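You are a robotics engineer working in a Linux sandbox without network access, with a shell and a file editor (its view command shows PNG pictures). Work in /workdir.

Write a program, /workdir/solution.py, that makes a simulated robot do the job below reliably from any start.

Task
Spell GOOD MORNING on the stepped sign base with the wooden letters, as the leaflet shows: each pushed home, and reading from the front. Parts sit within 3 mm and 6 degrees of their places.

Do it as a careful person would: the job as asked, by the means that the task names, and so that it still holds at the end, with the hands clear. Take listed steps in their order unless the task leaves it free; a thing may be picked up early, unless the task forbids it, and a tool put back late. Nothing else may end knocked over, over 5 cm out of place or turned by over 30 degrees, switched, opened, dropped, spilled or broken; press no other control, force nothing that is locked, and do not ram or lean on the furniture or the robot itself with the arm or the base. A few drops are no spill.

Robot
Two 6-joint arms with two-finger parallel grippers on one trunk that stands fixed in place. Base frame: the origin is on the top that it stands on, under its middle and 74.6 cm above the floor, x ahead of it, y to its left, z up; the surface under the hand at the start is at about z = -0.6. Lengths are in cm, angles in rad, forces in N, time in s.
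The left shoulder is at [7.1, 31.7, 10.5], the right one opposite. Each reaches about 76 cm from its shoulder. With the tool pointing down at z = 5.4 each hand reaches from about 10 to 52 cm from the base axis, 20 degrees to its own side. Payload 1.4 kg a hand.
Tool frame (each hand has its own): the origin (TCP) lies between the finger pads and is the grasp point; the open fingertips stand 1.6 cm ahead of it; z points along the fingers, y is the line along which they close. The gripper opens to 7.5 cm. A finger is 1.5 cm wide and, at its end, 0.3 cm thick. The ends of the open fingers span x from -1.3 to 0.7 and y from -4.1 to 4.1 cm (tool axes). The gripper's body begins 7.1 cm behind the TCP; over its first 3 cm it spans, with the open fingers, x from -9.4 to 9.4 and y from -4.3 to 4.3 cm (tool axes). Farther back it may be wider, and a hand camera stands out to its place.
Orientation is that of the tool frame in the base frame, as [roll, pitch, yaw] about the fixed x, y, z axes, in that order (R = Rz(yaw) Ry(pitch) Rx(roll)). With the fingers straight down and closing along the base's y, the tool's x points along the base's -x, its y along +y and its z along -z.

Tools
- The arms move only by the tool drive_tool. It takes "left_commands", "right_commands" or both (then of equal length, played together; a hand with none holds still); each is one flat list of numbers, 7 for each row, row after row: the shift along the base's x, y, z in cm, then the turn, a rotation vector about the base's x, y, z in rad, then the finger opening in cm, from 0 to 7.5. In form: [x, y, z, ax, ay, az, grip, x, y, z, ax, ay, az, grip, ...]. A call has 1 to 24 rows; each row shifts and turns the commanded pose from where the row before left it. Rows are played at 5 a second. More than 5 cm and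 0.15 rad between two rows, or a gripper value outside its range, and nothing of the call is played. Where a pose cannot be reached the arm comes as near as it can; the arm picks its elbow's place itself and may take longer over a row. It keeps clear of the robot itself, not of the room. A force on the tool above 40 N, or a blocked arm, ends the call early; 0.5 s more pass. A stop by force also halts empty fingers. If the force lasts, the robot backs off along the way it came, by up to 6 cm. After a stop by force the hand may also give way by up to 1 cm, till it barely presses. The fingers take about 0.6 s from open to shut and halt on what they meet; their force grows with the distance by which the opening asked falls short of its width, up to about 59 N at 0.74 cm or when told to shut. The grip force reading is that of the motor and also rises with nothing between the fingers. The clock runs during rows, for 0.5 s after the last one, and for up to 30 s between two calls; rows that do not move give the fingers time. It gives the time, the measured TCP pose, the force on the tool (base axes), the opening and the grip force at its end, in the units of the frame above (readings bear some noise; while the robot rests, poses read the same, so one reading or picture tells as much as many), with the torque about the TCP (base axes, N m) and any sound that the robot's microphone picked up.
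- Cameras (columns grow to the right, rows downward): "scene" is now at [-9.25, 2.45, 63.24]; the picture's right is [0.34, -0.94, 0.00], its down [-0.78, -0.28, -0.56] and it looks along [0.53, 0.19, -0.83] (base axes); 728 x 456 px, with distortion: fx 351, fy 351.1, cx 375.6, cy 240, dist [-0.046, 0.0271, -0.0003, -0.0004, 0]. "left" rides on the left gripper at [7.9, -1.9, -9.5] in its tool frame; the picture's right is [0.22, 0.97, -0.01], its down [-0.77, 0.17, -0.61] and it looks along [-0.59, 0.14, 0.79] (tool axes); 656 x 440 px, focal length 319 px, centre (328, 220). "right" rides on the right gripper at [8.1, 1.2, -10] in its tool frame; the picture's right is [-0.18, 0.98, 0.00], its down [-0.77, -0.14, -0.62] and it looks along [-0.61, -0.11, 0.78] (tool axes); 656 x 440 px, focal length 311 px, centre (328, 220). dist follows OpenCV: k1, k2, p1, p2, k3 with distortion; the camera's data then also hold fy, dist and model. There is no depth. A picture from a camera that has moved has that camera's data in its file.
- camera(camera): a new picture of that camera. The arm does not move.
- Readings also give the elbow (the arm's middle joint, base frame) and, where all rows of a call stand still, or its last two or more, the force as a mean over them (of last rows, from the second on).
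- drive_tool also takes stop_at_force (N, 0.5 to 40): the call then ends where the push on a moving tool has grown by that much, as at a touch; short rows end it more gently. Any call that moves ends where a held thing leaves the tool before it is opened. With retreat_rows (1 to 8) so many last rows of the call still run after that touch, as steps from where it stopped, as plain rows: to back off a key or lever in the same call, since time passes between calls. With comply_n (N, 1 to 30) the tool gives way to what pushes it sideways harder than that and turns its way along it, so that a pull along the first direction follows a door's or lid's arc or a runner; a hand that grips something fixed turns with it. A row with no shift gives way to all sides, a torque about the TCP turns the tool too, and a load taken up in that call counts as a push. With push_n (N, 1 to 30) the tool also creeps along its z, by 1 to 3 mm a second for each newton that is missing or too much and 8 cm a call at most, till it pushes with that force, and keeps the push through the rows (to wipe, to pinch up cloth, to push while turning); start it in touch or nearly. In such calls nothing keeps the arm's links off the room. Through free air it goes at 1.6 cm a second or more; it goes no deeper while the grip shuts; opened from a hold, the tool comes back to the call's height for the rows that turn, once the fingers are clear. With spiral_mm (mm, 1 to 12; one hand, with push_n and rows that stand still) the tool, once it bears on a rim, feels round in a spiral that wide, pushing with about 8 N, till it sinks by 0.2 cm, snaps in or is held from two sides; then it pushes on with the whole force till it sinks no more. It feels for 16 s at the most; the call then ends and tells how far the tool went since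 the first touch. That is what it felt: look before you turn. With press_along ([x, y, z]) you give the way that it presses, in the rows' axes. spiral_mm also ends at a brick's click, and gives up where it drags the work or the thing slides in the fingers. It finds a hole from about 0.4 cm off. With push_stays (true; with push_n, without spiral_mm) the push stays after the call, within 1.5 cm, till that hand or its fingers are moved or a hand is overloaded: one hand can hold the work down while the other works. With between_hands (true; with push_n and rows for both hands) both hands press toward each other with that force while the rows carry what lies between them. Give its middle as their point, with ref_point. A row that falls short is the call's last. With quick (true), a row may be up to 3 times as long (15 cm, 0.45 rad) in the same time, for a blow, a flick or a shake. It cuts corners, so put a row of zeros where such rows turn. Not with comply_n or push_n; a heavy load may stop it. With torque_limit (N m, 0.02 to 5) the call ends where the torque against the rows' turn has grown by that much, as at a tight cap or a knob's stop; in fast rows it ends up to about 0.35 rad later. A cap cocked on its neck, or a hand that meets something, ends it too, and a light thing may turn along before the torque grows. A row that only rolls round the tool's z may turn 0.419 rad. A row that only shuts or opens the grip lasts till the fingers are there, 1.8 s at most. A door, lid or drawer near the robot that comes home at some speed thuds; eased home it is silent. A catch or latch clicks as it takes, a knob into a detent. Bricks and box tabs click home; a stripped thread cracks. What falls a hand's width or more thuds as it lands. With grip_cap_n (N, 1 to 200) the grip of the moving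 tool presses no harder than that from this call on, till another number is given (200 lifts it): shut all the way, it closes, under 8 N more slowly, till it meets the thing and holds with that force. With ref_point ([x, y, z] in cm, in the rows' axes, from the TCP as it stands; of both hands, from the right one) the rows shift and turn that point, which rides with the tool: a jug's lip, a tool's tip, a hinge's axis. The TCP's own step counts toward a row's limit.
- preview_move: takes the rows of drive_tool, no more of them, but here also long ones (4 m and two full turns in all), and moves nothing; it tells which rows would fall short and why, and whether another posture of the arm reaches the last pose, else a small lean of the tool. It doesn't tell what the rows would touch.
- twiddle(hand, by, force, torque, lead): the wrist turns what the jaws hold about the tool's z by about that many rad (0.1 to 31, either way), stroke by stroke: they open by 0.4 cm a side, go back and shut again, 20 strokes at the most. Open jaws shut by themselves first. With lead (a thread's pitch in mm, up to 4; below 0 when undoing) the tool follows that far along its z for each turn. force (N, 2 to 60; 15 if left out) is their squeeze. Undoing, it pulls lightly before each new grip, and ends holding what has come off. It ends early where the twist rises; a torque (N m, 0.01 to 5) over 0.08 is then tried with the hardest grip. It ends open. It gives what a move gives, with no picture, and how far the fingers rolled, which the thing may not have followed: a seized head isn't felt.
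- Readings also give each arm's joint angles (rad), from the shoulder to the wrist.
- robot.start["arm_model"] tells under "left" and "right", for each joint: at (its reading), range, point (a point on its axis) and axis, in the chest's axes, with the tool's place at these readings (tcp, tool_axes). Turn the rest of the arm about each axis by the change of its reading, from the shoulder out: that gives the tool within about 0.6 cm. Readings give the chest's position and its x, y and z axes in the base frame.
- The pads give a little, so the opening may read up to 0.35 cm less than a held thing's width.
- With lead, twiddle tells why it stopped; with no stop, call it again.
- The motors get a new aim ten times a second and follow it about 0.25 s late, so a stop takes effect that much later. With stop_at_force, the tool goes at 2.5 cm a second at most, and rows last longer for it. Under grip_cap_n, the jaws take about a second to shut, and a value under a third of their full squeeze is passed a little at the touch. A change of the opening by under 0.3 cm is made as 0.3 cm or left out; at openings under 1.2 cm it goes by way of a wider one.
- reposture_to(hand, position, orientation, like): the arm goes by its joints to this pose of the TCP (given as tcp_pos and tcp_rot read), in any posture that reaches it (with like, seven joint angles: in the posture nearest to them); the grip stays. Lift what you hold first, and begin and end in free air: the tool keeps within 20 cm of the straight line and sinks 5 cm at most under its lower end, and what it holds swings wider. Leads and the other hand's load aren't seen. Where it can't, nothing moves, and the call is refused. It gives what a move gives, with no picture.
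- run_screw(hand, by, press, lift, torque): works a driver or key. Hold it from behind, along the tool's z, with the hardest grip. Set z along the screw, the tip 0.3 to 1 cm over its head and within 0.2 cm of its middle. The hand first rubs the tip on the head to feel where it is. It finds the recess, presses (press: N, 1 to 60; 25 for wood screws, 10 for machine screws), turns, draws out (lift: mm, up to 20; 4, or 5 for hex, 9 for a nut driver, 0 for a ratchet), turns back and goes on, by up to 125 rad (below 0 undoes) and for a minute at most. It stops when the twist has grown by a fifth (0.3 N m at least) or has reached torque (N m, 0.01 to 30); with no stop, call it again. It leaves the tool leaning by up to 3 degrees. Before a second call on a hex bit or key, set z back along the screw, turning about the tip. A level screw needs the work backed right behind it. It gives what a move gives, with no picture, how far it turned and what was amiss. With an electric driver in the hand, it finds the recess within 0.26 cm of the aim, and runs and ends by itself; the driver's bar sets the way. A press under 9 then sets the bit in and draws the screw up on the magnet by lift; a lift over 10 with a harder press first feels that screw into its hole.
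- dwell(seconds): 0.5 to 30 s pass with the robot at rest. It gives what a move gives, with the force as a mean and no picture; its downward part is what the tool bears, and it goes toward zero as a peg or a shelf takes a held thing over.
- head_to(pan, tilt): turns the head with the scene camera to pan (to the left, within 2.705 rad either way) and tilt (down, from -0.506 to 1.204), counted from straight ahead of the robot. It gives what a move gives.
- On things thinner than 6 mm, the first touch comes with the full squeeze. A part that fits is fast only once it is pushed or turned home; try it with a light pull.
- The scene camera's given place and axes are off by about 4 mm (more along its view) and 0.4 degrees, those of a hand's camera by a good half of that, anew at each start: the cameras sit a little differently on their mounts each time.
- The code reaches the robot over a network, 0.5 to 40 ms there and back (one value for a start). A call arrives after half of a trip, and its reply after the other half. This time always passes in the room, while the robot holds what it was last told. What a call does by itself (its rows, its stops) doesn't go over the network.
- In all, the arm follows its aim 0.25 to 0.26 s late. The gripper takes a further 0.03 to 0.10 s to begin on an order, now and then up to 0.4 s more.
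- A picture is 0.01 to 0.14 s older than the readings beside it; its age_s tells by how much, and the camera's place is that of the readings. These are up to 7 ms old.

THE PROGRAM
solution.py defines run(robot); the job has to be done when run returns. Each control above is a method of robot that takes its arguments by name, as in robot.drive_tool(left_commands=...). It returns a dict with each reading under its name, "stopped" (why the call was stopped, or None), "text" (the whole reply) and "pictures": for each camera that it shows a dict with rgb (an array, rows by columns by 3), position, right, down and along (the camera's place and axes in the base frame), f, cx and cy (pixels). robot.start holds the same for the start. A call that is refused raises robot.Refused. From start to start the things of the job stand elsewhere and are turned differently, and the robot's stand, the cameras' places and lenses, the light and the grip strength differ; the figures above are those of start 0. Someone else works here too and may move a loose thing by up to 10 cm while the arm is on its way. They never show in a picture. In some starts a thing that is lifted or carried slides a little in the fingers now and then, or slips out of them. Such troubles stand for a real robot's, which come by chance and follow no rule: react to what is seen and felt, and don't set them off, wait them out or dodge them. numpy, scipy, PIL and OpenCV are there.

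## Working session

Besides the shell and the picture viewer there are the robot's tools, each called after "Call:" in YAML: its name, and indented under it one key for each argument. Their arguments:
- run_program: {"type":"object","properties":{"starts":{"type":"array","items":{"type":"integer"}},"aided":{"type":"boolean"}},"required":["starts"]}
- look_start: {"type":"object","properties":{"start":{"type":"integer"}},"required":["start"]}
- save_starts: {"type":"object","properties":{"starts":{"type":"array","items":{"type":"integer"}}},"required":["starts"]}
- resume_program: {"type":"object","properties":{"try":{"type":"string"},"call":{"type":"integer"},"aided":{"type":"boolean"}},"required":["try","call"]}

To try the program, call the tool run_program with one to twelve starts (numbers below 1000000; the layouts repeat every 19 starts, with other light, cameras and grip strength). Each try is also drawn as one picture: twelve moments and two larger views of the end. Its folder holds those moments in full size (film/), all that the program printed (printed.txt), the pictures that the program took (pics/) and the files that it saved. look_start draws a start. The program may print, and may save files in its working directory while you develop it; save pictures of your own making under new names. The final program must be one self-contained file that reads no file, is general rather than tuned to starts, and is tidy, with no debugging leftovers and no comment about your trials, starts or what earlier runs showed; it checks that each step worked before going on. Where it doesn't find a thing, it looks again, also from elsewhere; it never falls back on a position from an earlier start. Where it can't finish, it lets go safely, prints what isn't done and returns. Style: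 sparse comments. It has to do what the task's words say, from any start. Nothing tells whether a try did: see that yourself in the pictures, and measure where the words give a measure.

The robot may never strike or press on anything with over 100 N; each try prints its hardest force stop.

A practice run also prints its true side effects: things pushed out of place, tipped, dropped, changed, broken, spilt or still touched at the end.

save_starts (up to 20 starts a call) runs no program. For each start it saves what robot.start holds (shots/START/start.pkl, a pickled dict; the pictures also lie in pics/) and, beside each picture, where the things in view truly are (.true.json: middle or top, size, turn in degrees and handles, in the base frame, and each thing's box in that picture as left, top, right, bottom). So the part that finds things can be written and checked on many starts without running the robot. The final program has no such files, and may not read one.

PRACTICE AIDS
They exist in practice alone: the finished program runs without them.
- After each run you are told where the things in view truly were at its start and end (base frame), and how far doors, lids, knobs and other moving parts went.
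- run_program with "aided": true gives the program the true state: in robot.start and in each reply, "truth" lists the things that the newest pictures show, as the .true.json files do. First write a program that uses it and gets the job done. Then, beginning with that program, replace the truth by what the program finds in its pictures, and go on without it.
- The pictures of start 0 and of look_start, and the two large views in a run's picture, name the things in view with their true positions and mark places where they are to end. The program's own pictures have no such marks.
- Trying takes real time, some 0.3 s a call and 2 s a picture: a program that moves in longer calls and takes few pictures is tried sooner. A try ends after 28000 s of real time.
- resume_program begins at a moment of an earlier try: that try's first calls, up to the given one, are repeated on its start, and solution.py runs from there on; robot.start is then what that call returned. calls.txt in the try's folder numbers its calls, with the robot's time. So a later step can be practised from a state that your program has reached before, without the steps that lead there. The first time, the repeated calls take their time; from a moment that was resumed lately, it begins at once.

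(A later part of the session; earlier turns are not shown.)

```bash
cd /workdir/dev; cat p1_geom.py p4_arm.py; cat build.sh hooks.py e_drop.py ed.py
```

```text
"""Spells GOOD MORNING on the stepped sign base.

Lengths are in cm. A letter's frame lies in the middle of the underside of its foot, a slot's in the middle of its
mouth: x along the reading direction, y to the back, z up. A letter is home when the two frames coincide.
"""
import itertools
from collections import namedtuple

import cv2
import numpy as np
from scipy.optimize import linear_sum_assignment
from scipy.sparse.csgraph import dijkstra
from scipy.spatial import ConvexHull
from scipy.spatial.transform import Rotation


# ---------------------------------------------------------------- poses

def rot(v):
    return cv2.Rodrigues(np.asarray(v, float))[0]


def rotvec(R):
    return Rotation.from_matrix(R).as_rotvec()


def pose(R=np.eye(3), p=(0, 0, 0)):
    T = np.eye(4)
    T[:3, :3], T[:3, 3] = R, p
    return T


def shift(x=0.0, y=0.0, z=0.0):
    return pose(p=(x, y, z))


def turn(x=0.0, y=0.0, z=0.0):
    return pose(rot((x, y, z)))


def step(v):
    return pose(rot(v[3:]), v[:3])


def unstep(T):
    return np.r_[T[:3, 3], rotvec(T[:3, :3])]


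def inv(T):
    return pose(T[:3, :3].T, -T[:3, :3].T @ T[:3, 3])


def nudged(poses, steps):
    """The poses, each shifted along and turned about the base's axes."""
    poses = np.array(poses).reshape(-1, 4, 4)
    poses[:, :3, :3] = Rotation.from_rotvec(steps[:, 3:]).as_matrix() @ poses[:, :3, :3]
    poses[:, :3, 3] += steps[:, :3]
    return poses


def lack(T, goal):
    """The shift and turn, in the base's axes, that bring a pose to another."""
    return np.r_[goal[:3, 3] - T[:3, 3], rotvec(goal[:3, :3] @ T[:3, :3].T)]


def apply(T, points):
    return np.asarray(points, float) @ T[:3, :3].T + T[:3, 3]


def unit(v):
    return v / np.maximum(np.linalg.norm(v, axis=-1, keepdims=True), 1e-9)


def apart(A, B):
    """Distance and angle between two poses."""
    d = unstep(inv(A) @ B)
    return np.linalg.norm(d[:3]), np.linalg.norm(d[3:])


def yaw_of(T):
    return np.arctan2(T[1, 0], T[0, 0])


# ---------------------------------------------------------------- arms

JOINTS = [0, 1, 3, 4, 5, 6]
FOLDED = np.array([0.0, -0.15, 1.6, 1.35, np.pi / 2, 0.0])
PARKED = np.array([-2.0, 0.45, 0.95, 1.45, np.pi / 2, 0.0])


class Trouble(Exception):
    """A step did not work out."""


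class Changed(Trouble):
    """Things are no longer as they were seen."""


def spin(axis, angles):
    K = np.cross(np.eye(3), axis)
    return np.eye(3) + np.sin(angles)[:, None, None] * K + (1 - np.cos(angles))[:, None, None] * (K @ K)


def angle_about(axis, a, b):
    return np.arctan2(np.cross(a, b) @ axis, (a * b).sum(-1) - (a @ axis) * (b @ axis))


class Chain:
    """Kinematics of one arm, for many postures at once."""

    def __init__(self, start, side):
        model = start['arm_model'][side]
        chest = pose(np.array(start['chest axes'], float).T, start['chest position'])
        self.at, self.range = np.array(model['at'])[JOINTS], np.array(model['range'])[JOINTS] + (0.05, -0.05)
        self.points = apply(chest, np.array(model['point'])[JOINTS])
        self.axes = unit(np.array(model['axis'])[JOINTS] @ chest[:3, :3].T)
        self.tool = chest @ pose(Rotation.from_matrix(np.array(model['tool_axes']).T).as_matrix(), model['tcp'])
        self.wrist = self.points[5] + self.axes[5] * ((self.points[4] - self.points[5]) @ self.axes[5])
        self.straight = self.at[2] - angle_about(self.axes[2], *np.diff(self.points[1:4], axis=0))

    def links(self, q):
        """Tool poses, and each joint's point and axis."""
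        q = np.atleast_2d(q)
        R, p = np.tile(np.eye(3), (len(q), 1, 1)), np.zeros((len(q), 3))
        points, axes = [], []
        for point, axis, angles in zip(self.points, self.axes, (q - self.at).T):
            points.append(R @ point + p)
            axes.append(R @ axis)
            R = R @ spin(axis, angles)
            p = points[-1] - R @ point
        T = np.tile(np.eye(4), (len(q), 1, 1))
        T[:, :3, :3], T[:, :3, 3] = R, p
        return T @ self.tool, np.stack(points, 1), np.stack(axes, 1)

    def forward(self, q):
        return self.links(q)[0][0]

    def inverse(self, T):
        """Postures for tool poses, and the angle each has to spare at its limits (below 0: out of reach)."""
        T = np.reshape(T, (-1, 4, 4)) @ inv(self.tool)
        base, shoulder, elbow, knuckle = self.points[:4]
        up, pitch, _, _, side, roll = self.axes
        wrist = T[:, :3, :3] @ self.wrist + T[:, :3, 3]
        d = np.zeros((len(T), 6))
        d[:, 0] = angle_about(up, self.wrist - base, wrist - base)
        back = spin(up, -d[:, 0])
        R, wrist = back @ T[:, :3, :3], np.einsum('nij,nj->ni', back, wrist - base) + base
        total = angle_about(pitch, roll, R @ roll)
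        R = spin(pitch, -total) @ R
        d[:, 4] = angle_about(side, roll, R @ roll)
        d[:, 5] = angle_about(roll, side, spin(side, -d[:, 4]) @ R @ side)
        goal = wrist + spin(pitch, total) @ (knuckle - self.wrist) - shoulder
        upper, fore = elbow - shoulder, knuckle - elbow
        cosine = ((goal ** 2).sum(1) - upper @ upper - fore @ fore) / (2 * np.linalg.norm(upper) * np.linalg.norm(fore))
        bend = np.arccos(np.clip(cosine, -1, 1))
        d[:, 2] = self.straight + bend - self.at[2]
        d[:, 1] = angle_about(pitch, upper + spin(pitch, d[:, 2]) @ fore, goal)
        d[:, 3] = total - d[:, 1] - d[:, 2]
        middle = self.range.mean(1)
        q = (self.at + d - middle + np.pi) % (2 * np.pi) - np.pi + middle
        spare = np.minimum(q - self.range[:, 0], self.range[:, 1] - q).min(1)
        return q, np.minimum(spare, (bend - 0.4) / 4 - np.maximum(cosine - 1, 0))


class Arm:
    """One arm. It learns from its camera how far the tool truly lies from where the motors read it."""

    SPREAD = np.r_[0.015, 0.015, 0.015, 0.03, 0.03, 0.03, 0.01, 0.01, 0.015, 0.015, [0.4] * 3, [0.007] * 4]
    NOISE = np.r_[[0.15] * 3, [0.007] * 3]

    def __init__(self, robot, side):
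        self.robot, self.side, self.chain = robot, side, Chain(robot.start, side)
        self.take(robot.start)
        self.command, self.grip = self.read.copy(), 7.5
        self.lens = View(robot.start['pictures'][side])
        self.mount = inv(self.read) @ self.lens.camera
        self.sights, self.bias, self.rest = [], np.zeros(len(self.SPREAD)), np.zeros(6)
        self.letter = self.grasp = self.hold = None  # the letter in the hand, its grip, its pose in the tool frame

    def take(self, reply):
        def get(name):
            return np.array(reply[f'{self.side}_{name}'], float)

        self.read = pose(Rotation.from_euler('xyz', get('tcp_rot')).as_matrix(), get('tcp_pos'))
        self.q, self.opening, self.force = get('joint angles')[JOINTS], float(get('opening')), get('wrist_force')

    def error_terms(self, q):
        """How the tool shifts and turns with joint offsets, sag under weight, and an offset of the whole arm."""
        tool, points, axes = self.chain.links(q)
        tcp, weight_at = tool[:, None, :3, 3], (tool @ (-3.5, 0, -10, 1))[:, None, :3]
        joints = np.concatenate([np.cross(axes, tcp - points), axes], 2)
        levers = -np.cross(axes, weight_at - points)[:, 1:5, 2:] / np.c_[[30, 25, 12, 6]]
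        whole = np.tile(np.eye(7, 6), (len(tool), 1, 1))
        whole[:, 3:6, :3], whole[:, 6:, :3] = np.cross(np.eye(3), tcp - (30, 0, 0)), tcp - (30, 0, 0)
        return np.concatenate([joints, joints[:, 1:5] * levers, whole], 1).transpose(0, 2, 1)

    def learn(self, tool):
        """Notes that the tool now truly stands at `tool`."""
        error = lack(self.read, tool)
        self.sights.append((self.q, self.error_terms(self.q)[0], error))
        postures = np.array([q for q, _, _ in self.sights])
        H, g = np.diag(self.SPREAD ** -2), np.zeros(len(self.SPREAD))
        for q, terms, seen in self.sights:
            weight = self.NOISE ** -2 / (np.abs(postures - q).max(1) < 0.3).sum()
            H += terms.T @ (terms * weight[:, None])
            g += terms.T @ (weight * seen)
        self.bias = np.linalg.solve(H, g)
        self.rest = error - self.sights[-1][1] @ self.bias

    def error(self, q):
        fade = np.exp(-np.sum((q - self.sights[-1][0]) ** 2, -1, keepdims=True) / 0.8) if self.sights else 0
        return self.error_terms(q) @ self.bias + fade * self.rest

    def doubt(self):
        """How far the camera may be from where it is expected."""
        moved = min(0.15 + np.abs(self.q - self.sights[-1][0]).max() + 0.1 * abs(self.lag), 0.7) if self.sights else 1.3
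        return np.diag([0.7, 0.7, 0.7, 0.035, 0.035, 0.035]) * moved

    @property
    def lag(self):
        """How far the command lies below the tool; the soft joints press with some 5 N for each cm of it."""
        return self.read[2, 3] - self.command[2, 3]

    @property
    def tool(self):
        return nudged(self.read, self.error(self.q))[0]

    def postures(self, tools):
        """For true tool poses: postures, spare angles, and how far the hand has to lean out for its wrist's limit."""
        reads = tools
        for _ in range(3):
            q = self.chain.inverse(reads)[0]
            reads = nudged(tools, -self.error(q))
        tip = reads[:, :3, :3] @ (apply(self.hold, (0, 0, -TENON)) if self.letter else np.zeros(3))
        axes = -self.chain.links(q)[2][:, 3]
        out, lean = np.c_[np.cross(tip, axes), axes], np.full((len(q), 1), 1 - 0.5 ** 9)
        for less in 0.5 ** np.arange(1, 10):
            q = self.chain.inverse(nudged(reads, out * (lean - less)))[0]
            lean -= less * ((q[:, 3:4] < self.chain.range[3, 1] - 0.025) & (q[:, 2:3] > self.chain.straight + 0.5))
        return *self.chain.inverse(nudged(reads, out * lean)), lean[:, 0]

    def over(self, tool, heights):
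        """Postures with the tool raised by these heights, leaving out those that are out of reach."""
        q, spare, _ = self.postures([shift(z=z) @ tool for z in heights])
        return q[spare >= min(spare.max(), -0.01)]

    def play(self, poses):
        """Commands the poses, one a row."""
        for first in range(0, len(poses), 24):
            part = [self.command, *poses[first:first + 24]]
            rows = [float(v) for a, b in zip(part, part[1:]) for v in (*lack(a, b), self.grip)]
            reply = self.robot.drive_tool(**{f'{self.side}_commands': rows})
            self.take(reply)
            fell_short = 'out of reach' in reply['text']
            self.command = self.read if reply['stopped'] or fell_short else part[-1]
            if self.letter and self.opening < self.grasp.width - 0.7:
                raise Changed(f'the {self.part_with().name} has slipped out of the fingers')
            if reply['stopped']:
                raise Trouble(f'the {self.side} arm was stopped: {reply["stopped"]}')
            if fell_short and apart(self.read, part[-1])[0] > 1.2:
                raise Trouble(f'the {self.side} arm fell short of its goal')

    def nudge(self, change, stride=0.5):
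        """Shifts and turns the command. The soft joints keep their lag, so the tool moves by as much."""
        rows = int(max(np.linalg.norm(change[:3]) / stride, np.linalg.norm(change[3:]) / 0.06)) + 1
        self.play(nudged([self.command] * rows, np.outer(np.arange(1, rows + 1) / rows, change)))

    def steer(self, tool, gain=1.0):
        """A small step toward a true tool pose that never leaves the command far from the tool."""
        limit, ahead = np.repeat((1.0, 0.06), 3), lack(self.read, self.command)
        change = gain * lack(self.read, self.chain.forward(self.over(tool, [0])))
        self.nudge(np.clip(ahead + change, -1.2 * limit, 1.2 * limit) - ahead)

    def press(self, lag):
        self.nudge(np.array([0, 0, self.lag - lag, 0, 0, 0]), 0.4)

    def touch_down(self):
        """Lowers the hand till something bears what it holds."""
        unloaded = self.lag
        for _ in range(14):
            self.nudge(np.array([0, 0, -0.35, 0, 0, 0]))
            if self.lag > unloaded + 0.8:
                return self.press(0.2)
        raise Trouble(f'the {self.side} hand does not feel the table')

    def follow(self, postures):
        """Goes through the postures in straight joint moves, slowly at both ends."""
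        ends = np.vstack([self.chain.inverse(self.command)[0], postures])
        fine = np.vstack([np.linspace(a, b, int(np.abs(b - a).max() / 0.004) + 2) for a, b in zip(ends, ends[1:])])
        poses = self.chain.links(fine)[0]
        turns = Rotation.from_matrix(poses[1:, :3, :3] @ poses[:-1, :3, :3].transpose(0, 2, 1)).magnitude()
        way = np.r_[0, np.cumsum(np.maximum(np.linalg.norm(np.diff(poses[:, :3, 3], axis=0), axis=1) / 3.5,
                                            np.maximum(turns, np.abs(np.diff(fine, axis=0)).max(1)) / 0.125))]
        marks = [0.0]
        while marks[-1] < way[-1]:
            marks.append(marks[-1] + min(1.0, 0.3 + 0.2 * marks[-1], 0.25 + 0.2 * (way[-1] - marks[-1])))
        self.play(poses[np.minimum(np.searchsorted(way, marks[1:]), len(way) - 1)])

        self.grip = opening
        self.play([self.command] * 2)

    def part_with(self):
        letter, self.letter, self.grasp, self.hold = self.letter, None, None, None
        return letter

    def view(self):
        return View(self.robot.camera(camera=self.side)['pictures'][self.side])

    def covers(self, settling=False):
        """What rides with the camera: the fingers and the held letter, which may still be settling between them."""
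        items = [Item(finger_cover(self.opening), inv(self.mount), rides=True)]
        if self.letter:
            give = np.array([0.06, 0.08, 0.03, 0.008, 0.008, 0.008]) * settling
            items.append(Item(self.letter.solid, inv(self.mount) @ self.hold, give, inv(self.hold), rides=True))
        return items

    def calibrate(self):
        """Finds the camera's true seat from where it sees the open fingers."""
        view, fits = self.view(), []
        for x, y in itertools.product((0, -0.3, 0.3), repeat=2):
            fingers = Item(finger_edges(self.opening), np.eye(4))
            mount = view.refine([fingers], self.mount @ shift(x, y), np.diag([0.2, 0.2, 0.3, 0.002, 0.002, 0.002]),
                                (10, 8, 6, 4, 3, 2, 2), self.mount)
            fits.append((fingers.match, mount))
        match, mount = max(fits, key=lambda fit: fit[0])
        if match > 0.5:
            self.mount = mount
        return match > 0.5


cd /workdir/dev; cat p[0-9]_*.py $1 hooks.py > ../solution.py; python -m py_compile ../solution.py

# ---- dev hooks
import pickle as _pk, time as _tm
class _Rec:
    def __init__(s,r):
        s._r=r;s.start=r.start;s.Refused=r.Refused;s.LOG=[dict(kind='start',o=r.start)];s.n=0
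    def __getattr__(s,name):
        f=getattr(s._r,name)
        def g(**kw):
            o=f(**kw);s.n+=1
            if name=='camera':
                o2=dict(o);o2['pictures']={c:{k:v for k,v in p.items() if k!='rgb'} for c,p in o['pictures'].items()}
                s.LOG.append(dict(kind='pic',cam=kw['camera'],tag=s.n,o=o2))
            else: s.LOG.append(dict(kind='move',name=name,kw=kw,n=s.n,o={k:v for k,v in o.items() if k!='pictures'}))
            return o
        return g
np.set_printoptions(precision=3,suppress=True,linewidth=220)
_NOTES=[];_LOOKS=[];_FITS=[]
def _named(f,name):
    def g(*a):
        s=f(*a);s.name=name or a[0];return s
    return g
sign_solid=_named(sign_solid,'sign');block_solid=_named(block_solid,'block');letter_solid=_named(letter_solid,None)
def _name(s): return getattr(s,'name','cover')
def note(*a):
    _NOTES.append(f'[{REC.n}] '+' '.join('%.3f'%x if isinstance(x,(float,np.floating)) else str(x) for x in a))
def note_look(arm,view,items,camera,match):
    note('  look %s m %.2f n %d'%(arm.side[0],match,sum(i.seen for i in items if not i.rides)),'surprise',unstep(inv(arm.tool)@camera@inv(arm.mount)),*(['held %.2f %d'%(items[-1].match,items[-1].seen),unstep(inv(arm.hold)@arm.mount@items[-1].T)] if arm.letter else []))
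    _FITS.append(dict(n=REC.n,side=arm.side,expected=arm.tool@arm.mount,camera=camera,mount=arm.mount,read=arm.read,q=arm.q,opening=arm.opening,match=match,items=[(_name(i.solid),i.solid.scale,i.T,i.give,i.rides) for i in items]))
    for it,e in zip(items,view.visible_edges(items,camera)):
        if not len(e): continue
        _,uv,n=view.edge_pixels(it.in_camera(camera),e);er,cl=view.nearest_edges(uv,n,2)
        _LOOKS.append((REC.n,uv.astype(np.float32),(cl>0)&(np.abs(er)<.8)))
def note_loose(view,camera,letter,T,match,others):
    note('LOOSE',letter.name,match,'middle',apply(T,np.multiply(MIDDLE,letter.solid.scale)),'normal',T[:3,1],'up',T[:3,2])
    it=Item(letter.solid,T);e=view.visible_edges([it,*others],camera)[0]
    if len(e):
        _,uv,n=view.edge_pixels(it.in_camera(camera),e);er,cl=view.nearest_edges(uv,n,2);_LOOKS.append((REC.n,uv.astype(np.float32),(cl>0)&(np.abs(er)<.8)))
def note_read(block,costs):
    f=lambda n,fl:'.' if not n else n.lower() if fl else n
    note('read',''.join(f(*SHAPES[costs[block,n].argmin()]) if (block,n) in costs else '?' for n in range(len(block.slots))),np.round([np.diff(np.sort(costs[block,n]))[0] for n in range(len(block.slots)) if (block,n) in costs],2))
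_run=run
def run(robot):
    global REC
    REC=_Rec(robot)
    try: _run(REC)
    finally:
        _pk.dump(REC.LOG,open('log.pkl','wb'));_pk.dump(_LOOKS,open('looks.pkl','wb'));_pk.dump(_FITS,open('fits.pkl','wb'));open('notes.txt','w').write('\n'.join(_NOTES)+'\n')
# dev test: opens the fingers for a moment in some carries, to exercise the recovery
_drop=dict(rng=None,left=None,count=0)
_carry=Job.carry
def _c(self,letter,arm,grip,place):
    if _drop['rng'] is None: _drop['rng']=np.random.default_rng(int(self.robot.start['pictures']['scene']['rgb'].sum())%9973)
    r=_drop['rng']; _drop['left']=None
    if grip.width<1.6 and not hasattr(letter,'dropped') and r.random()<0.45 and _drop['count']<4: _drop['left']=int(r.integers(3,34)); _drop['count']+=1
    return _carry(self,letter,arm,grip,place)
Job.carry=_c
_play=Arm.play
def _p(self,poses):
    if self.letter and _drop['left'] is not None:
        k=_drop['left']
        if k>=len(poses) and len(poses)>3: _drop['left']-=len(poses)
        else:
            _drop['left']=None
            if len(poses)>3:
                L=self.letter
                if k: _play(self,poses[:k])
                note('DROP',L.name,'from',self.tool[:3,3]); self.grip=2.4; _play(self,[self.command]*2); self.grip=0; poses=[self.command]*2+list(poses[k:])
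    return _play(self,poses)
Arm.play=_p
def sub(f,a,b):
    s=open(f).read(); assert s.count(a)==1,(f,a,s.count(a)); open(f,'w').write(s.replace(a,b))
def span(f,a,b,new):
    s=open(f).read(); i=s.index(a); j=s.index(b,i) if b else len(s); open(f,'w').write(s[:i]+new+s[j:])
```

```bash
cd /workdir/dev; cat p2_shapes.py p3_vision.py
```

```text
# ---------------------------------------------------------------- shapes (at scale 1)

def box(x0, x1, y0, y1):
    return [(x0, y0), (x1, y0), (x1, y1), (x0, y1)]


def arc(cx, cy, rx, ry, a0, a1, n):
    return [(cx + rx * np.cos(a), cy + ry * np.sin(a)) for a in np.radians(np.linspace(a0, a1, n + 1))]


THICK, HEIGHT, WIDTH, TENON = 1.4, 5.4, 4.4, 1.4
MIDDLE = (0, 0, 2.0)
LEAFLET_RIDGE = 4.5
SIGN_SLOTS = [((i - 1.5) * 5.2, 3.2, 7.0) for i in range(4)] + [((i - 3) * 5.2, -2.2, 2.6) for i in range(7)]
BLOCK_SLOTS = [(x, y, 2.0) for y in (8.5, 0.0, -8.5) for x in (-5.8, 0.0, 5.8)]
FOOT = [(-2.19, 0.4), (-2.19, 0.03), (2.19, 0.03), (2.19, 0.4)]
GLYPHS = {
    'A': [FOOT + [(1.98, 0.4), (0.6, 5.4), (-0.6, 5.4), (-1.98, 0.4)],
          [(-1.08, 0.4), (-0.79, 1.5), (0.79, 1.5), (1.08, 0.4)], [(-0.54, 2.35), (0, 4.4), (0.54, 2.35)]],
    'D': [FOOT + arc(-0.4, 2.9, 2.19, 2.5, -90, 90, 10) + [(-1.78, 5.4), (-1.78, 0.4)],
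          arc(-0.4, 2.9, 1.31, 1.65, 90, -90, 10) + [(-0.92, 1.25), (-0.92, 4.55)]],
    'E': [FOOT + [(1.61, 0.4), (1.61, 1.27), (-0.74, 1.27), (-0.74, 2.47), (1.1, 2.47), (1.1, 3.33), (-0.74, 3.33),
                  (-0.74, 4.53), (1.61, 4.53), (1.61, 5.4), (-1.61, 5.4), (-1.61, 0.4)]],
    'G': [FOOT + [(0.1, 0.4), (0.65, 0.56), (1.12, 0.89), (1.51, 1.4), (2.02, 2.94), (0.19, 2.94), (0.19, 2.08)]
          + arc(0, 2.9, 1.07, 1.63, 330, 52, 14) + arc(0, 2.9, 1.95, 2.5, 51, 266, 11)],
    'I': [FOOT + [(0.99, 0.4), (0.99, 1.28), (0.44, 1.28), (0.44, 4.52), (0.99, 4.52), (0.99, 5.4),
                  (-0.99, 5.4), (-0.99, 4.52), (-0.44, 4.52), (-0.44, 1.28), (-0.99, 1.28), (-0.99, 0.4)]],
    'M': [[(-2.17, 0.03), (2.17, 0.03), (2.16, 5.4), (1.2, 5.4), (0, 3.0), (-1.2, 5.4), (-2.16, 5.4)],
          [(-1.29, 0.4), (-1.29, 3.65), (-0.18, 1.34), (0.18, 1.34), (1.29, 3.65), (1.29, 0.4)]],
    'N': [FOOT + [(1.83, 0.4), (1.83, 5.4), (0.96, 5.4), (0.96, 2.08), (-0.96, 5.4), (-1.83, 5.4), (-1.83, 0.4)],
          [(-0.96, 0.4), (-0.96, 3.72), (0.96, 0.4)]],
    'O': [FOOT + [(0.1, 0.4)] + arc(0, 2.9, 1.95, 2.5, -72, 252, 18) + [(-0.1, 0.4)],
          arc(0, 2.9, 1.06, 1.63, 270, -72, 19)],
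    'R': [FOOT + [(1.42, 0.4), (1.76, 0.63)] + arc(0.2, 3.92, 1.48, 1.48, -67.5, 90, 7) + [(-1.72, 5.4), (-1.72, 0.4)],
          arc(0.2, 3.92, 0.6, 0.62, 90, -90, 6) + [(-0.86, 3.3), (-0.86, 4.54)],
          [(-0.86, 0.4), (-0.86, 2.42), (-0.22, 2.42), (0.93, 0.4)]],
    'V': [FOOT + [(0.6, 0.4), (1.98, 5.4), (1.08, 5.4), (0, 1.45), (-1.08, 5.4), (-1.98, 5.4), (-0.6, 0.4)]],
}
SYMMETRIC = 'AIMOV'
SHAPES = [(name, flipped) for name in GLYPHS for flipped in range(1 if name in SYMMETRIC else 2)] + [(None, 0)]
EMPTY = len(SHAPES) - 1


class Solid:
    """Faces to draw, and points along the edges to fit (place, direction, the normals of both faces, sharpness)."""

    def __init__(self, scale=1.0):
        self.scale, self.faces, self.edges = scale, [], np.zeros((0, 13))

    def face(self, rings, normal):
        self.faces.append(([np.array(r, float) * self.scale for r in rings], normal))

    def edge(self, a, b, n1, n2, spacing):
        n = max(1, round(np.linalg.norm(b - a) / spacing) - 1)
        points = (a + np.outer(np.arange(1, n + 1) / (n + 1), b - a)) * self.scale
        rest = np.tile(np.r_[unit(b - a), n1, n2, n1 @ n2 < 0.7], (n, 1))
        self.edges = np.vstack([self.edges, np.hstack([points, rest])])

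    def prism(self, rings, lo, hi, R=np.eye(3), spacing=0.3, fit=('top', 'side')):
        """Extrudes an outline (counter-clockwise) with its holes (clockwise) along the third axis of R."""
        up = R[:, 2]
        low, high = ([np.c_[r, np.full(len(r), z)] @ R.T for r in rings] for z in (lo, hi))
        self.face(high, up)
        self.face(low, -up)
        for k, (a, b) in enumerate(zip(low, high)):
            normals = unit(np.cross(np.roll(a, -1, 0) - a, up))
            for i, normal in enumerate(normals):
                j = (i + 1) % len(a)
                self.face([[a[i], a[j], b[j], b[i]]], normal)
                if 'top' in fit:
                    self.edge(b[i], b[j], normal, up, 0.16 if k and 'bottom' not in fit else spacing)
                if 'bottom' in fit:
                    self.edge(a[i], a[j], normal, -up, spacing)
                if 'side' in fit and (k == 0 or 'bottom' in fit):
                    self.edge(a[i], b[i], normal, normals[i - 1], spacing)
        return self


def pockets(slots, w, d):
    return [box(x - w, x + w, y - d, y + d)[::-1] for x, y, _ in slots]


def sign_solid(scale):
    solid = Solid(scale).prism([box(-19.5, 19.5, -4.6, 5.3)], 0, 1.0, fit=())
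    solid.prism([box(-19.17, 19.17, -4.3, 5.0)] + pockets(SIGN_SLOTS[4:], 1.14, 0.49), 1.2, 2.6, spacing=0.6)
    return solid.prism([box(-11.48, 11.48, 1.4, 4.97)] + pockets(SIGN_SLOTS[:4], 1.14, 0.49), 2.6, 7.0, spacing=0.6)


def block_solid(scale):
    solid = Solid(scale).prism([box(-8.8, 8.8, -11, 11)], 0, 0.5, fit=())
    return solid.prism([box(-8.8, 8.8, -11, 11)] + pockets(BLOCK_SLOTS, 1.25, 0.6), 0.5, 2.0, spacing=0.5)


def letter_solid(name, scale):
    upright = rot((np.pi / 2, 0, 0))
    solid = Solid(scale).prism(GLYPHS[name], -THICK / 2, THICK / 2, upright, 0.22, ('top', 'bottom', 'side'))
    return solid.prism([box(-1.1, 1.1, -0.45, 0.45)], 0.1 - TENON, 0, spacing=0.25, fit=('side',))


def leaflet_solid():
    side_on = np.array([[0, 0, 1], [1, 0, 0], [0, 1, 0]], float)
    solid = Solid().prism([[(-9.6, 0), (9.6, 0), (LEAFLET_RIDGE, 26.5)]], -21, 21, side_on, fit=())
    corners = np.array([(-21, -9.6, 0), (21, -9.6, 0), (21, LEAFLET_RIDGE, 26.5), (-21, LEAFLET_RIDGE, 26.5)])
    for a, b in zip(corners, np.roll(corners, 1, 0)):
        solid.edge(a, b, np.array([0, -1.0, 0]), np.array([0, 0, 1.0]), 1.0)
    return solid


def hull_solid(points):
    solid, hull = Solid(), ConvexHull(points)
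    for corners, plane in zip(hull.simplices, hull.equations):
        solid.face([hull.points[corners]], plane[:3])
    return solid


def finger_cover(opening):
    """A little more than the two fingers, in the tool frame: what they hide from the hand's camera."""
    corners = np.array([(0.6, 0, 1.7), (0.7, 0.35, 1.7), (-0.8, 0, 1.7), (-0.8, 0.35, 1.7),
                        (1.2, 0, -6), (1.3, 2.3, -6), (-7.5, 0, -6), (-7.5, 2.3, -6)])
    solid = Solid()
    for side in (1, -1):
        solid.faces += hull_solid((corners + (0, opening / 2 + 0.05, 0)) * (1, side, 1)).faces
    return solid.prism([box(-9.4, 1.3, -opening / 2 - 2.6, opening / 2 + 2.6)], -9, -5.6, fit=())


def finger_edges(opening):
    outlines = [[(1.03, 0, -4.8), (0.4, 0, 1.6), (0.54, 0.23, 1.6), (0.77, 0.59, -1.43), (1.05, 1.71, -4.8)],
                [(-0.61, 0, 1.6), (-1.81, 0, 0.23), (-4.02, 0, -3.1)]]
    solid = Solid()
    for side, outline in itertools.product((1, -1), outlines):
        points = (np.array(outline) + (0, opening / 2, 0)) * (1, side, 1)
            solid.edge(a, b, np.array([1.0, 0, 0]), np.array([0, 0, -1.0]), 0.15)
    return solid


# ---------------------------------------------------------------- fitting shapes to pictures

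NEAR, FAR = (5, 4, 3, 3, 2, 2, 1.5), (12, 10, 8, 6, 4, 3, 2, 2, 1.5)  # pixels within which an edge is sought, round by round


class Item:
    """A solid at a pose. `give` is how far it may be off along and about the axes of `pivot`, a frame in its own."""

    def __init__(self, solid, T, give=np.zeros(6), pivot=np.eye(4), rides=False):
        self.solid, self.T, self.give, self.pivot = solid, T, np.array(give, float), step(unstep(pivot))
        self.rides = rides  # fixed to the camera; T is then in the camera's frame
        self.off, self.seen, self.match = np.zeros(6), 0, 0.0

    def in_camera(self, camera):
        return self.T if self.rides else inv(camera) @ self.T


class View:
    """One picture without distortion, with its gradients and its tint (teal above zero, wood below)."""

    def __init__(self, picture):
        rgb = np.ascontiguousarray(picture['rgb'], np.uint8)
        self.f, self.centre = float(picture['f']), np.array([picture['cx'], picture['cy']]) - 0.5
        self.size = np.array(rgb.shape[1::-1])
        if picture.get('dist') is not None:
            K, ideal = (np.array([[self.f, 0, self.centre[0]], [0, fy, self.centre[1]], [0, 0, 1]])
                        for fy in (picture.get('fy', self.f), self.f))
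            maps = cv2.initUndistortRectifyMap(K, np.array(picture['dist'], float), None, ideal,
                                               rgb.shape[1::-1], cv2.CV_32FC1)
            rgb = cv2.remap(rgb, *maps, cv2.INTER_CUBIC, borderMode=cv2.BORDER_REPLICATE)
        axes = np.array([picture['right'], picture['down'], picture['along']], float).T
        self.camera = pose(Rotation.from_matrix(axes).as_matrix(), picture['position'])
        self.rgb = rgb
        smooth = cv2.GaussianBlur(rgb.astype(np.float32), (0, 0), 0.7)
        level = np.sqrt((cv2.GaussianBlur(smooth, (0, 0), 5).mean(2, keepdims=True) + 15) / 100)
        self.gx, self.gy = (cv2.Sobel(smooth, -1, a, 1 - a) / (8 * level) for a in (1, 0))
        tint = np.log((smooth[..., 1] + smooth[..., 2]) / 2 + 12) - np.log(smooth[..., 0] + 12)
        self.tint = tint - np.median(np.append(tint[(np.abs(tint) < 0.2) & (smooth.max(2) < 245)], 0))
        self.light = smooth.mean(2)
        self.teal = np.clip((self.tint - 0.1) / 0.15, 0, 1).astype(np.float32)
        self.wood = np.clip((-self.tint - 0.12) / 0.2, 0, 1).astype(np.float32)

    def project(self, points):
        return self.f * points[..., :2] / np.maximum(points[..., 2:], 0.3) + self.centre

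    def rays(self, uv):
        return np.c_[(uv - self.centre) / self.f, np.ones(len(uv))]

    def inside(self, uv, margin=3):
        return ((uv > margin) & (uv < self.size - 1 - margin)).all(-1)

    def sample(self, image, uv):
        at = np.clip(np.rint(uv), 0, self.size - 1).astype(int)
        return image[at[..., 1], at[..., 0]]

    def draw(self, items, camera):
        """Inverse depth and item number at each pixel."""
        near, label = np.zeros(self.size[::-1], np.float32), np.full(self.size[::-1], -1, np.int16)
        for number, item in enumerate(items):
            T = item.in_camera(camera)
            eye = inv(T)[:3, 3]
            for rings, normal in item.solid.faces:
                offset = normal @ (rings[0][0] - eye)
                if offset > -1e-3:
                    continue
                outlines = [self.project(r) for r in (clip_near(apply(T, r)) for r in rings) if len(r)]
                if not outlines:
                    continue
                lo = np.maximum(outlines[0].min(0), 0).astype(int)
                hi = np.minimum(outlines[0].max(0) + 2, self.size).astype(int)
                if (hi <= lo).any():
                    continue
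                mask = np.zeros((hi - lo)[::-1], np.uint8)
                cv2.fillPoly(mask, [np.rint((o - lo) * 16).astype(np.int32) for o in outlines], 1, shift=4)
                n = T[:3, :3] @ normal / offset
                u, v = ((np.arange(lo[a], hi[a]) - self.centre[a]) / self.f for a in (0, 1))
                nearest = 1 / max(apply(T, rings[0])[:, 2].min(), 1.0)
                depth = np.minimum(n[0] * u + n[1] * v[:, None] + n[2], nearest)
                window = np.s_[lo[1]:hi[1], lo[0]:hi[0]]
                front = (mask > 0) & (depth > near[window])
                near[window][front], label[window][front] = depth[front], number
        return near, label

    def visible_edges(self, items, camera):
        near = cv2.erode(self.draw(items, camera)[0], np.ones((3, 3), np.uint8))
        found = []
        for item in items:
            T, edges = item.in_camera(camera), item.solid.edges
            sight = unit(inv(T)[:3, 3] - edges[:, :3])
            a, b = (sight * edges[:, 6:9]).sum(1), (sight * edges[:, 9:12]).sum(1)
            points = apply(T, edges[:, :3])
            uv = self.project(points)
            shown = np.where(edges[:, 12] > 0, np.maximum(a, b) > 0.08, a * b < 0)
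            shown &= (points[:, 2] > 2) & self.inside(uv) & (self.sample(near, uv) * (points[:, 2] - 0.3) < 1)
            found.append(edges[shown, :6])
        return found

    def edge_pixels(self, T, edges):
        points = apply(T, edges[:, :3])
        uv = self.project(points)
        along = unit(self.project(points + 0.01 * edges[:, 3:] @ T[:3, :3].T) - uv)
        return points, uv, along[:, ::-1] * (1, -1)

    def nearest_edges(self, uv, normals, reach):
        """How far along each normal the likeliest edge in the picture lies, and how clear it is."""
        steps = np.arange(-reach - 0.5, reach + 0.6, 0.5)
        where = (uv[:, None] + steps[:, None] * normals[:, None]).astype(np.float32)
        gx, gy = (cv2.remap(g, where, None, cv2.INTER_CUBIC) for g in (self.gx, self.gy))
        nx, ny = normals[:, 0, None, None], normals[:, 1, None, None]
        across, along = np.linalg.norm(gx * nx + gy * ny, axis=2), np.linalg.norm(gx * ny - gy * nx, axis=2)
        mid = across[:, 1:-1]
        peak = (mid >= across[:, :-2]) & (mid > across[:, 2:]) & (mid > 2 * along[:, 1:-1]) & (mid > 3)
        score = peak * np.sqrt(mid) * np.exp(-(steps[1:-1] / reach) ** 2)
        rows, i = np.arange(len(uv)), score.argmax(1) + 1
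        a, b, c = across[rows, i - 1], across[rows, i], across[rows, i + 1]
        return steps[i] + 0.25 * (a - c) / np.minimum(a - 2 * b + c, -1e-6), peak.any(1) * b * b / (b * b + 36)

    def refine(self, items, camera, give, reaches, expected=None):
        """Moves the camera and the items till their edges lie on those in the picture; returns the camera.

        `give` maps six unit errors to a step of the camera, in its own axes, away from the pose `expected`.
        """
        expected = camera if expected is None else expected
        solve_give = np.linalg.pinv(give)
        for number, reach in enumerate(reaches):
            if number in (0, len(reaches) // 2):
                edges = self.visible_edges(items, camera)
            H = np.eye(6 + 6 * len(items))
            g = -np.concatenate([solve_give @ unstep(inv(expected) @ camera)] + [item.off for item in items])
            for k, (item, own) in enumerate(zip(items, edges)):
                item.seen, item.match = len(own), 0.0
                if not len(own):
                    continue
                T = item.in_camera(camera)
                points, uv, normals = self.edge_pixels(T, own)
                error, clear = self.nearest_edges(uv, normals, reach)
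                item.match = np.average(np.minimum(2 * clear, 1) * np.exp(-(error / 1.2) ** 2),
                                        weights=shares(normals) if item.rides else None)
                slope = np.c_[normals, -(normals * points[:, :2]).sum(1) / points[:, 2]] * self.f / points[:, 2:]
                frame = T @ item.pivot
                own_slope, own_points = slope @ frame[:3, :3], apply(inv(frame), points)
                J = np.c_[-np.c_[slope, np.cross(points, slope)] @ give * (not item.rides),
                          np.c_[own_slope, np.cross(own_points, own_slope)] * item.give]
                weight = clear / (1 + (error / (0.3 * reach)) ** 2) / (0.6 * reach) ** 2
                at = np.r_[0:6, 6 + 6 * k:12 + 6 * k]
                H[np.ix_(at, at)] += J.T @ (J * weight[:, None])
                g[at] += J.T @ (weight * error)
            change = np.linalg.solve(H, g).reshape(-1, 6)
            camera = camera @ step(give @ change[0])
            for item, d in zip(items, change[1:]):
                item.off = item.off + d
                item.T = item.T @ item.pivot @ step(d * item.give) @ inv(item.pivot)
        return camera

    def edge_maps(self, spread):
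        """Edge strength in each of eight directions, at half size and widened by `spread` pixels."""
        maps = []
        for angle in np.arange(8) * np.pi / 8:
            c, s = float(np.cos(angle)), float(np.sin(angle))
            strength = np.linalg.norm(self.gx * c + self.gy * s, axis=2)
            strength -= 1.5 * np.linalg.norm(self.gx * s - self.gy * c, axis=2)
            strength = cv2.dilate(np.clip((strength - 3) / 12, 0, 1), np.ones((spread, spread), np.uint8))
            maps.append(cv2.GaussianBlur(strength, (0, 0), spread / 3)[::2, ::2])
        return maps

    def rough_cameras(self, items, camera, span, count):
        """Camera poses, up to `span` pixels off, at which the items' edges best cover those in the picture."""
        fixed = [self.edge_pixels(item.in_camera(camera), own)
                 for item, own in zip(items, self.visible_edges(items, camera)) if len(own) and not item.rides]
        if not fixed:
            return []
        points, _, normals = (np.vstack(part) for part in zip(*fixed))
        points, normals = (a[::len(a) // 350 + 1] for a in (points, normals))
        middle, half = points.mean(0), span // 2
        maps = [np.pad(m, half + 1) for m in self.edge_maps(5)]
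        found = []
        for roll, closer in itertools.product((-0.1, -0.05, 0, 0.05, 0.1), (-1.2, 0, 1.2)):
            move = step(np.r_[unit(middle) * closer, unit(middle) * roll])
            uv = self.project(apply(move, points))
            total, keep = np.zeros((2 * half + 1,) * 2, np.float32), self.inside(uv, 0)
            for (u, v), b in zip(np.rint(uv[keep] / 2).astype(int), direction_bins(normals[keep], roll)):
                total += maps[b][v + 1:v + 2 * half + 2, u + 1:u + 2 * half + 2]
            for _ in range(2):
                _, score, _, best = cv2.minMaxLoc(total)
                cv2.circle(total, best, 5, 0, -1)
                offset = 2 * (np.array(best) - half)
                ray = unit(np.r_[middle[:2] / middle[2] + offset / self.f, 1])
                found.append((score, offset, camera @ inv(turn(*np.cross(unit(middle), ray)) @ move)))
        chosen = []
        for _, offset, guess in sorted(found, key=lambda f: -f[0]):
            if sum(np.linalg.norm(offset - other) < 8 for other, _ in chosen) < 2:
                chosen.append((offset, guess))
        return [guess for _, guess in chosen[:count]]

    def locate(self, items, camera, give, good=0.72, span=60):
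        """Like refine, but searches widely where the expected pose does not fit; returns camera and match."""
        begin, best = [item.T for item in items], None

        def guesses():
            yield camera, NEAR
            yield camera, FAR
            yield from itertools.product(self.rough_cameras(items, camera, span, 4), (NEAR, FAR))

        for number, (guess, reaches) in enumerate(guesses()):
            fitted = self.refine(items, guess, give, reaches, camera)
            fixed = [item for item in items if not item.rides]
            match = sum(item.match * item.seen for item in fixed) / (sum(item.seen for item in fixed) + 5)
            if best is None or match > best[0]:
                best = match, fitted, [(item.T, item.off, item.seen, item.match) for item in items]
            for item, T in zip(items, begin):
                item.T, item.off = T, np.zeros(6)
            if match > good and number > 0:
                break
        for item, state in zip(items, best[2]):
            item.T, item.off, item.seen, item.match = state
        return best[1], best[0]


def shares(normals):
    """Weights by which the few level edges of a held letter count as much as its many upright ones."""
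    level = np.abs(normals[:, 1]) > 0.7
    return 0.5 / np.where(level, level.sum(), (~level).sum())


def direction_bins(normals, turned=0.0):
    return np.rint((np.arctan2(normals[..., 1], normals[..., 0]) + turned) * 8 / np.pi).astype(int) % 8


def clip_near(ring, near=1.0):
    if ring[:, 2].min() > near:
        return ring
    kept = []
    for a, b in zip(ring, np.roll(ring, -1, 0)):
        if a[2] > near:
            kept.append(a)
        if (a[2] > near) != (b[2] > near):
            kept.append(a + (b - a) * (near - a[2]) / (b[2] - a[2]))
    return np.array(kept)
```

```bash
cd /workdir/dev; cat p5_survey.py
```

```text
# ---------------------------------------------------------------- finding the things

def grid(x0, x1, y0, y1, z, pitch):
    return np.array([(x, y, z) for x in np.arange(x0, x1 + 0.01, pitch) for y in np.arange(y0, y1 + 0.01, pitch)])


def border(x0, x1, y0, y1, z, pitch):
    corners = np.c_[box(x0, x1, y0, y1), np.full(4, z)]
    return np.vstack([np.linspace(a, b, int(np.linalg.norm(b - a) / pitch), endpoint=False)
                      for a, b in zip(corners, np.roll(corners, 1, 0))])


def search_table(view, solid, places, yaws, marks, count):
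    """The likeliest poses of a solid that stands on the table, each fitted to the picture.

    `marks` lists (image, points of the solid, weight): what the picture should show at those points.
    """
    maps = np.array(view.edge_maps(5))
    edges = solid.edges[np.abs(solid.edges[:, 5]) < 0.95]
    edges = edges[::len(edges) // 90 + 1]
    to_camera, found = inv(view.camera), []
    origins = apply(to_camera, places)[:, None].astype(np.float32)
    for yaw in yaws if len(places) else ():
        R = (to_camera[:3, :3] @ rot((0, 0, yaw))).T
        uv = view.project(origins + edges[:, :3] @ R)
        along = view.project(origins + (edges[:, :3] + edges[:, 3:6]) @ R) - uv
        at = (np.clip(uv + 1, 0, view.size - 1) / 2).astype(int)
        score = (maps[direction_bins(along, np.pi / 2), at[..., 1], at[..., 0]] * view.inside(uv)).mean(1)
        for image, points, weight in marks:
            uv = view.project(origins + points @ R)
            score += weight * np.where(view.inside(uv), view.sample(image, uv), 0.5).mean(1)
        found += [(score[i], yaw, places[i]) for i in np.argsort(-score)[:40]]
    chosen = []
    for score, yaw, place in sorted(found, key=lambda f: -f[0]):
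        if len(chosen) < count and sum(np.linalg.norm(place - other) < 9 for _, _, other in chosen) < 4:
            chosen.append((score, yaw, place))
    fits = []
    for score, yaw, place in chosen:
        item = Item(solid, pose(rot((0, 0, yaw)), place), (3, 3, 3, 0.004, 0.004, 0.1))
        view.refine([item], view.camera, np.zeros((6, 6)), (6, 5, 4, 3, 2, 2, 1.5, 1.5))
        fits.append((score + 2 * item.match, item))
    return [item for _, item in sorted(fits, key=lambda fit: -fit[0])]


def wooden_places(view, table):
    places = grid(8, 68, -85, 85, table, 1.0)
    uv = view.project(apply(inv(view.camera), places + (0, 0, 2.5)))
    return places[view.inside(uv) & (view.sample(cv2.blur(view.wood + view.teal, (45, 45)), uv) > 0.2)]


def find_sign(view, scale, table):
    marks = [(view.wood + view.teal, grid(-18, 18, -3.5, 4.5, 2.6, 2) * scale, 0.6),
             (view.wood, border(-21, 21, -6.5, 6.5, 0, 2) * scale, -0.6)]
    fits = search_table(view, sign_solid(scale), wooden_places(view, table), np.arange(-np.pi, np.pi, 0.07), marks, 8)
    return [item for item in fits[:1] if item.match > 0.6]


def find_blocks(view, scale, table, sign):
    places = wooden_places(view, table)
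    places = places[(np.abs(apply(inv(sign), places)[:, :2]) > (25, 11)).any(1)]
    marks = [(view.wood + view.teal, grid(-8, 8, -10, 10, 2, 2) * scale, 1.2),
             (view.wood, border(-11, 11, -13, 13, 1, 2) * scale, -1.2)]
    blocks = []
    for item in search_table(view, block_solid(scale), places, np.radians(np.arange(-180, 0, 5)), marks, 12):
        if item.match > 0.46 and all(apart(item.T, other.T)[0] > 14 for other in blocks):
            blocks.append(item)
    return blocks[:2]


def find_again(view, items, span):
    """Finds a known stand, the last of the items, with its letters on it, up to `span` from where it was."""
    T, whole = items[-1].T, Solid()
    for item, edges in zip(items, view.visible_edges(items, view.camera)):
        own, up = inv(T) @ item.T, np.tile((0, 0, 1, 0, 0, 1, 1), (len(edges), 1))
        edges = np.c_[apply(own, edges[:, :3]), edges[:, 3:] @ own[:3, :3].T, up]
        whole.edges = np.vstack([whole.edges, edges[::1 if item is items[-1] else 4]])
    near, label = view.draw(items, view.camera)
    if len(whole.edges) < 100:
        return []
    marks = []
    for image, shown in ((view.wood, label == len(items) - 1), (view.teal, (label >= 0) & (label < len(items) - 1))):
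        uv = np.argwhere(shown)[::shown.sum() // 60 + 1, ::-1]
        marks += [(image, apply(inv(T) @ view.camera, view.rays(uv) / view.sample(near, uv)[:, None]), 0.6)][:len(uv)]
    return search_table(view, whole, grid(-span, span, -span, span, 0, 0.6) + T[:3, 3],
                        yaw_of(T) + np.radians(np.arange(-45, 46, 3)), marks, 4)[:1]


def find_leaflet(view, table):
    bright = np.clip(view.light / np.percentile(view.light, 97), 0, 1)
    edge = grid(-20, 20, -9.6, -9.6, 0, 2)
    marks = [(bright, edge + (0, 0.8, 1.5), 0.7), (bright, edge - (0, 1.5, 0), -0.7)]
    return search_table(view, leaflet_solid(), grid(42, 80, -50, 50, table, 1.0), np.radians(np.arange(-130, -49, 4)),
                        marks, 4)[0]


def silhouette(view, solid, T, corner, size, fine=3):
    image = np.zeros((size[1] * fine, size[0] * fine), np.uint8)
    eye = inv(T)[:3, 3]
    for rings, normal in solid.faces:
        if normal @ (rings[0][0] - eye) < 0 and rings[0][:, 2].max() > 0:
            outlines = [((view.project(apply(T, r)) - corner + 0.5) * fine - 0.5) * 16 for r in rings]
            cv2.fillPoly(image, [o.astype(np.int32) for o in outlines], 255, shift=4)
    return cv2.resize(image, tuple(map(int, size)), interpolation=cv2.INTER_AREA).astype(np.float32) / 255


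def read_slots(view, camera, stand, slots, solids, covers=()):
    """For each slot that is in view, how badly each of SHAPES (the last is an empty slot) explains the picture."""
    corners = np.array(list(itertools.product((-2.4, 2.4), (-0.9, 0.9), (0, HEIGHT))))
    hidden = view.draw(covers, camera)[1] >= 0
    drawn, costs = {}, {}
    for number, slot in enumerate(slots):
        T = inv(camera) @ slot
        uv = view.project(apply(T, corners))
        lo, hi = uv.min(0).astype(int), uv.max(0).astype(int) + 2
        window = np.s_[lo[1]:hi[1], lo[0]:hi[0]]
        if view.inside(uv, 1).all() and hidden[window].mean() < 0.15:
            masks = [[silhouette(view, solids[name], T @ turn(z=yaw + np.pi * flipped), lo, hi - lo)
                      for yaw in (0, -0.09, 0.09)] for name, flipped in SHAPES[:-1]]
            drawn[number] = window, np.array(masks + [np.zeros_like(masks[0])])
    best = {}
    for number in list(drawn) * 3:
        window, masks = drawn[number]
        others = np.zeros_like(view.teal)
        for other in set(best) - {number}:
            others[drawn[other][0]] += drawn[other][1][best[other]]
        wrong = ((np.minimum(masks + others[window], 1) - view.teal[window]) ** 2 * ~hidden[window]).sum((2, 3))
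        best[number] = np.unravel_index(wrong.argmin(), wrong.shape)
        costs[number] = wrong.min(1) / masks[:-1].sum((2, 3)).mean()

    def letter(number, shape):
        name, flipped = SHAPES[shape]
        return Item(solids[name], slots[number] @ turn(z=np.pi * flipped), (0.08, 0.08, 0.03, 0, 0, 0.06))

    for number, cost in costs.items():
        if best[number][0] != EMPTY:
            nearby = [letter(n, shape) for n, (shape, _) in best.items()
                      if shape != EMPTY and 0 < apart(slots[n], slots[number])[0] < 11]
            misfit = np.full(len(SHAPES), 0.7)
            for shape in np.argsort(cost[:-1])[:4]:
                item = letter(number, shape)
                view.refine([item, stand, *nearby, *covers], camera, np.zeros((6, 6)), (3, 2, 1.5))
                misfit[shape] = 1 - item.match
            cost += 0.3 * misfit
            if covers and misfit.min() > 0.55:
                cost[:EMPTY] += 1.0  # seen from close by, it is nothing that stands in the slot
    return costs


def find_held(view, camera, held, others, mount):
    """Fits a letter anew that has slid or turned between the pads."""
    hold, edges = mount @ held.T, view.visible_edges([held, *others], camera)[0]
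    normals = view.edge_pixels(held.T, edges)[2]
    maps = np.sqrt(view.edge_maps(3)) + 0.5 * cv2.dilate(view.teal, np.ones((5, 5)))[::2, ::2]
    slides, found, fits = grid(-1.2, 1.2, -1.2, 1.6, 0, 0.08)[:, [0, 2, 1]], [], []
    for angle in np.arange(-0.36, 0.37, 0.03):
        uv = view.project(apply(inv(mount), apply(turn(y=angle) @ hold, edges[:, :3]) + slides[:, None]))
        at = (np.clip(uv + 1, 0, view.size - 1) / 2).astype(int)
        score = maps[direction_bins(normals), at[..., 1], at[..., 0]] @ shares(normals) - 0.3 * abs(angle)
        found.append((score.max(), angle, shift(*slides[score.argmax()]) @ turn(y=angle) @ hold))
    for _, angle, guess in sorted(found, key=lambda f: -f[0])[:6]:
        item = Item(held.solid, inv(mount) @ guess, (0.3, 0.02, 0.3, 0.003, 0.03, 0.003), inv(guess), rides=True)
        item.off[4] = angle / item.give[4]
        view.refine([item, *others], camera, np.zeros((6, 6)), (3, 2, 2, 1.5, 1.5))
        fits.append(item)
    return max(fits, key=lambda item: item.match - 0.01 * abs(item.off[4]))


def unexplained(view, camera, items, table):
    """What the items hide, and the spots on the table where something teal lies beside them, the largest first."""
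    hidden = cv2.dilate(np.uint8(view.draw(items, camera)[1] >= 0), np.ones((5, 5))) > 0
    teal = cv2.morphologyEx(np.uint8((view.teal > 0.5) & ~hidden), cv2.MORPH_OPEN, np.ones((3, 3)))
    stats, centres = (part[1:] for part in cv2.connectedComponentsWithStats(teal)[2:])
    rays = view.rays(centres) @ camera[:3, :3].T
    depths = (table + 2 - camera[2, 3]) / np.minimum(rays[:, 2], -0.01)
    spots, areas = camera[:3, 3] + rays * depths[:, None], stats[:, cv2.CC_STAT_AREA] * (depths / view.f) ** 2
    return hidden, [spots[i] for i in np.argsort(-areas)
                    if areas[i] > 1.5 and (np.abs(spots[i, :2] - (30, 0)) < (35, 80)).all()]


def letter_body(name):
    """Points that fill a letter."""
    rings = [np.float32(ring) for ring in GLYPHS[name]]
    return np.array([(x, y * (THICK if z > 0 else 0.9), z) for x, z, _ in grid(-2.2, 2.2, -TENON, HEIGHT, 0, 0.15)
                     if z < 0 and abs(x) < 1.1 or sum(cv2.pointPolygonTest(r, (x, z), False) > 0 for r in rings) == 1
                     for y in np.linspace(-0.45, 0.45, 7)])


def find_loose(view, camera, name, solid, spot, hidden, others):
    """How well (up to 1) a letter that lies or leans near a spot explains the picture, and its pose."""
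    ray, middle = unit(spot - camera[:3, 3]), np.multiply(MIDDLE, solid.scale)
    right = unit(np.cross(camera[:3, 1], ray))
    axes = np.array([right, np.cross(ray, right), ray])
    plane = (grid(-8, 8, -8, 8, 0, 0.2) @ axes + spot).reshape(81, 81, 3)
    uv = view.project(apply(inv(camera), plane))
    image = np.float32(view.sample((2 * view.teal - 1) * ~hidden, uv) * view.inside(uv))
    body = letter_body(name) * solid.scale - middle

    def likeliest(turns, count):
        found, chosen = [], []
        for R in turns:
            at, shadow = np.rint(body @ (axes[:2] @ R / 0.2).T).astype(int) + 22, np.zeros((45, 45), np.float32)
            shadow[at[:, 0], at[:, 1]] = 1
            _, score, _, (column, row) = cv2.minMaxLoc(cv2.matchTemplate(image, shadow, cv2.TM_CCORR))
            found.append((score, pose(R, plane[row + 22, column + 22] - R @ middle)))
        for _, T in sorted(found, key=lambda f: -f[0]):
            if len(chosen) < count and all(apart(T, other)[1] > 0.25 for other in chosen):
                chosen.append(T)
        return chosen

    flat = [rot((0, 0, yaw)) @ rot((side * np.pi / 2, 0, 0)) for yaw in np.arange(0, 6.28, 0.08) for side in (1, -1)]
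    fits = []
    for T in likeliest(flat, 6) + likeliest(Rotation.random(6000, 0).as_matrix(), 18):
        for reaches in (FAR[2:], NEAR):
            item = Item(solid, T, (1, 1, 1, 0.12, 0.12, 0.12), shift(*middle))
            view.refine([item, *others], camera, np.zeros((6, 6)), reaches)
            T = item.T
        covered = view.sample(view.draw([item, *others], camera)[1] == 0, uv)
        overlap = (covered & (image > 0)).sum() / ((covered & (image < 0) | (image > 0)).sum() + 1)
        fits.append(((2 * item.match + overlap) / 3, T))
    return max(fits, key=lambda fit: fit[0] + 0.03 * (abs(fit[1][2, 1]) > 0.98))
```

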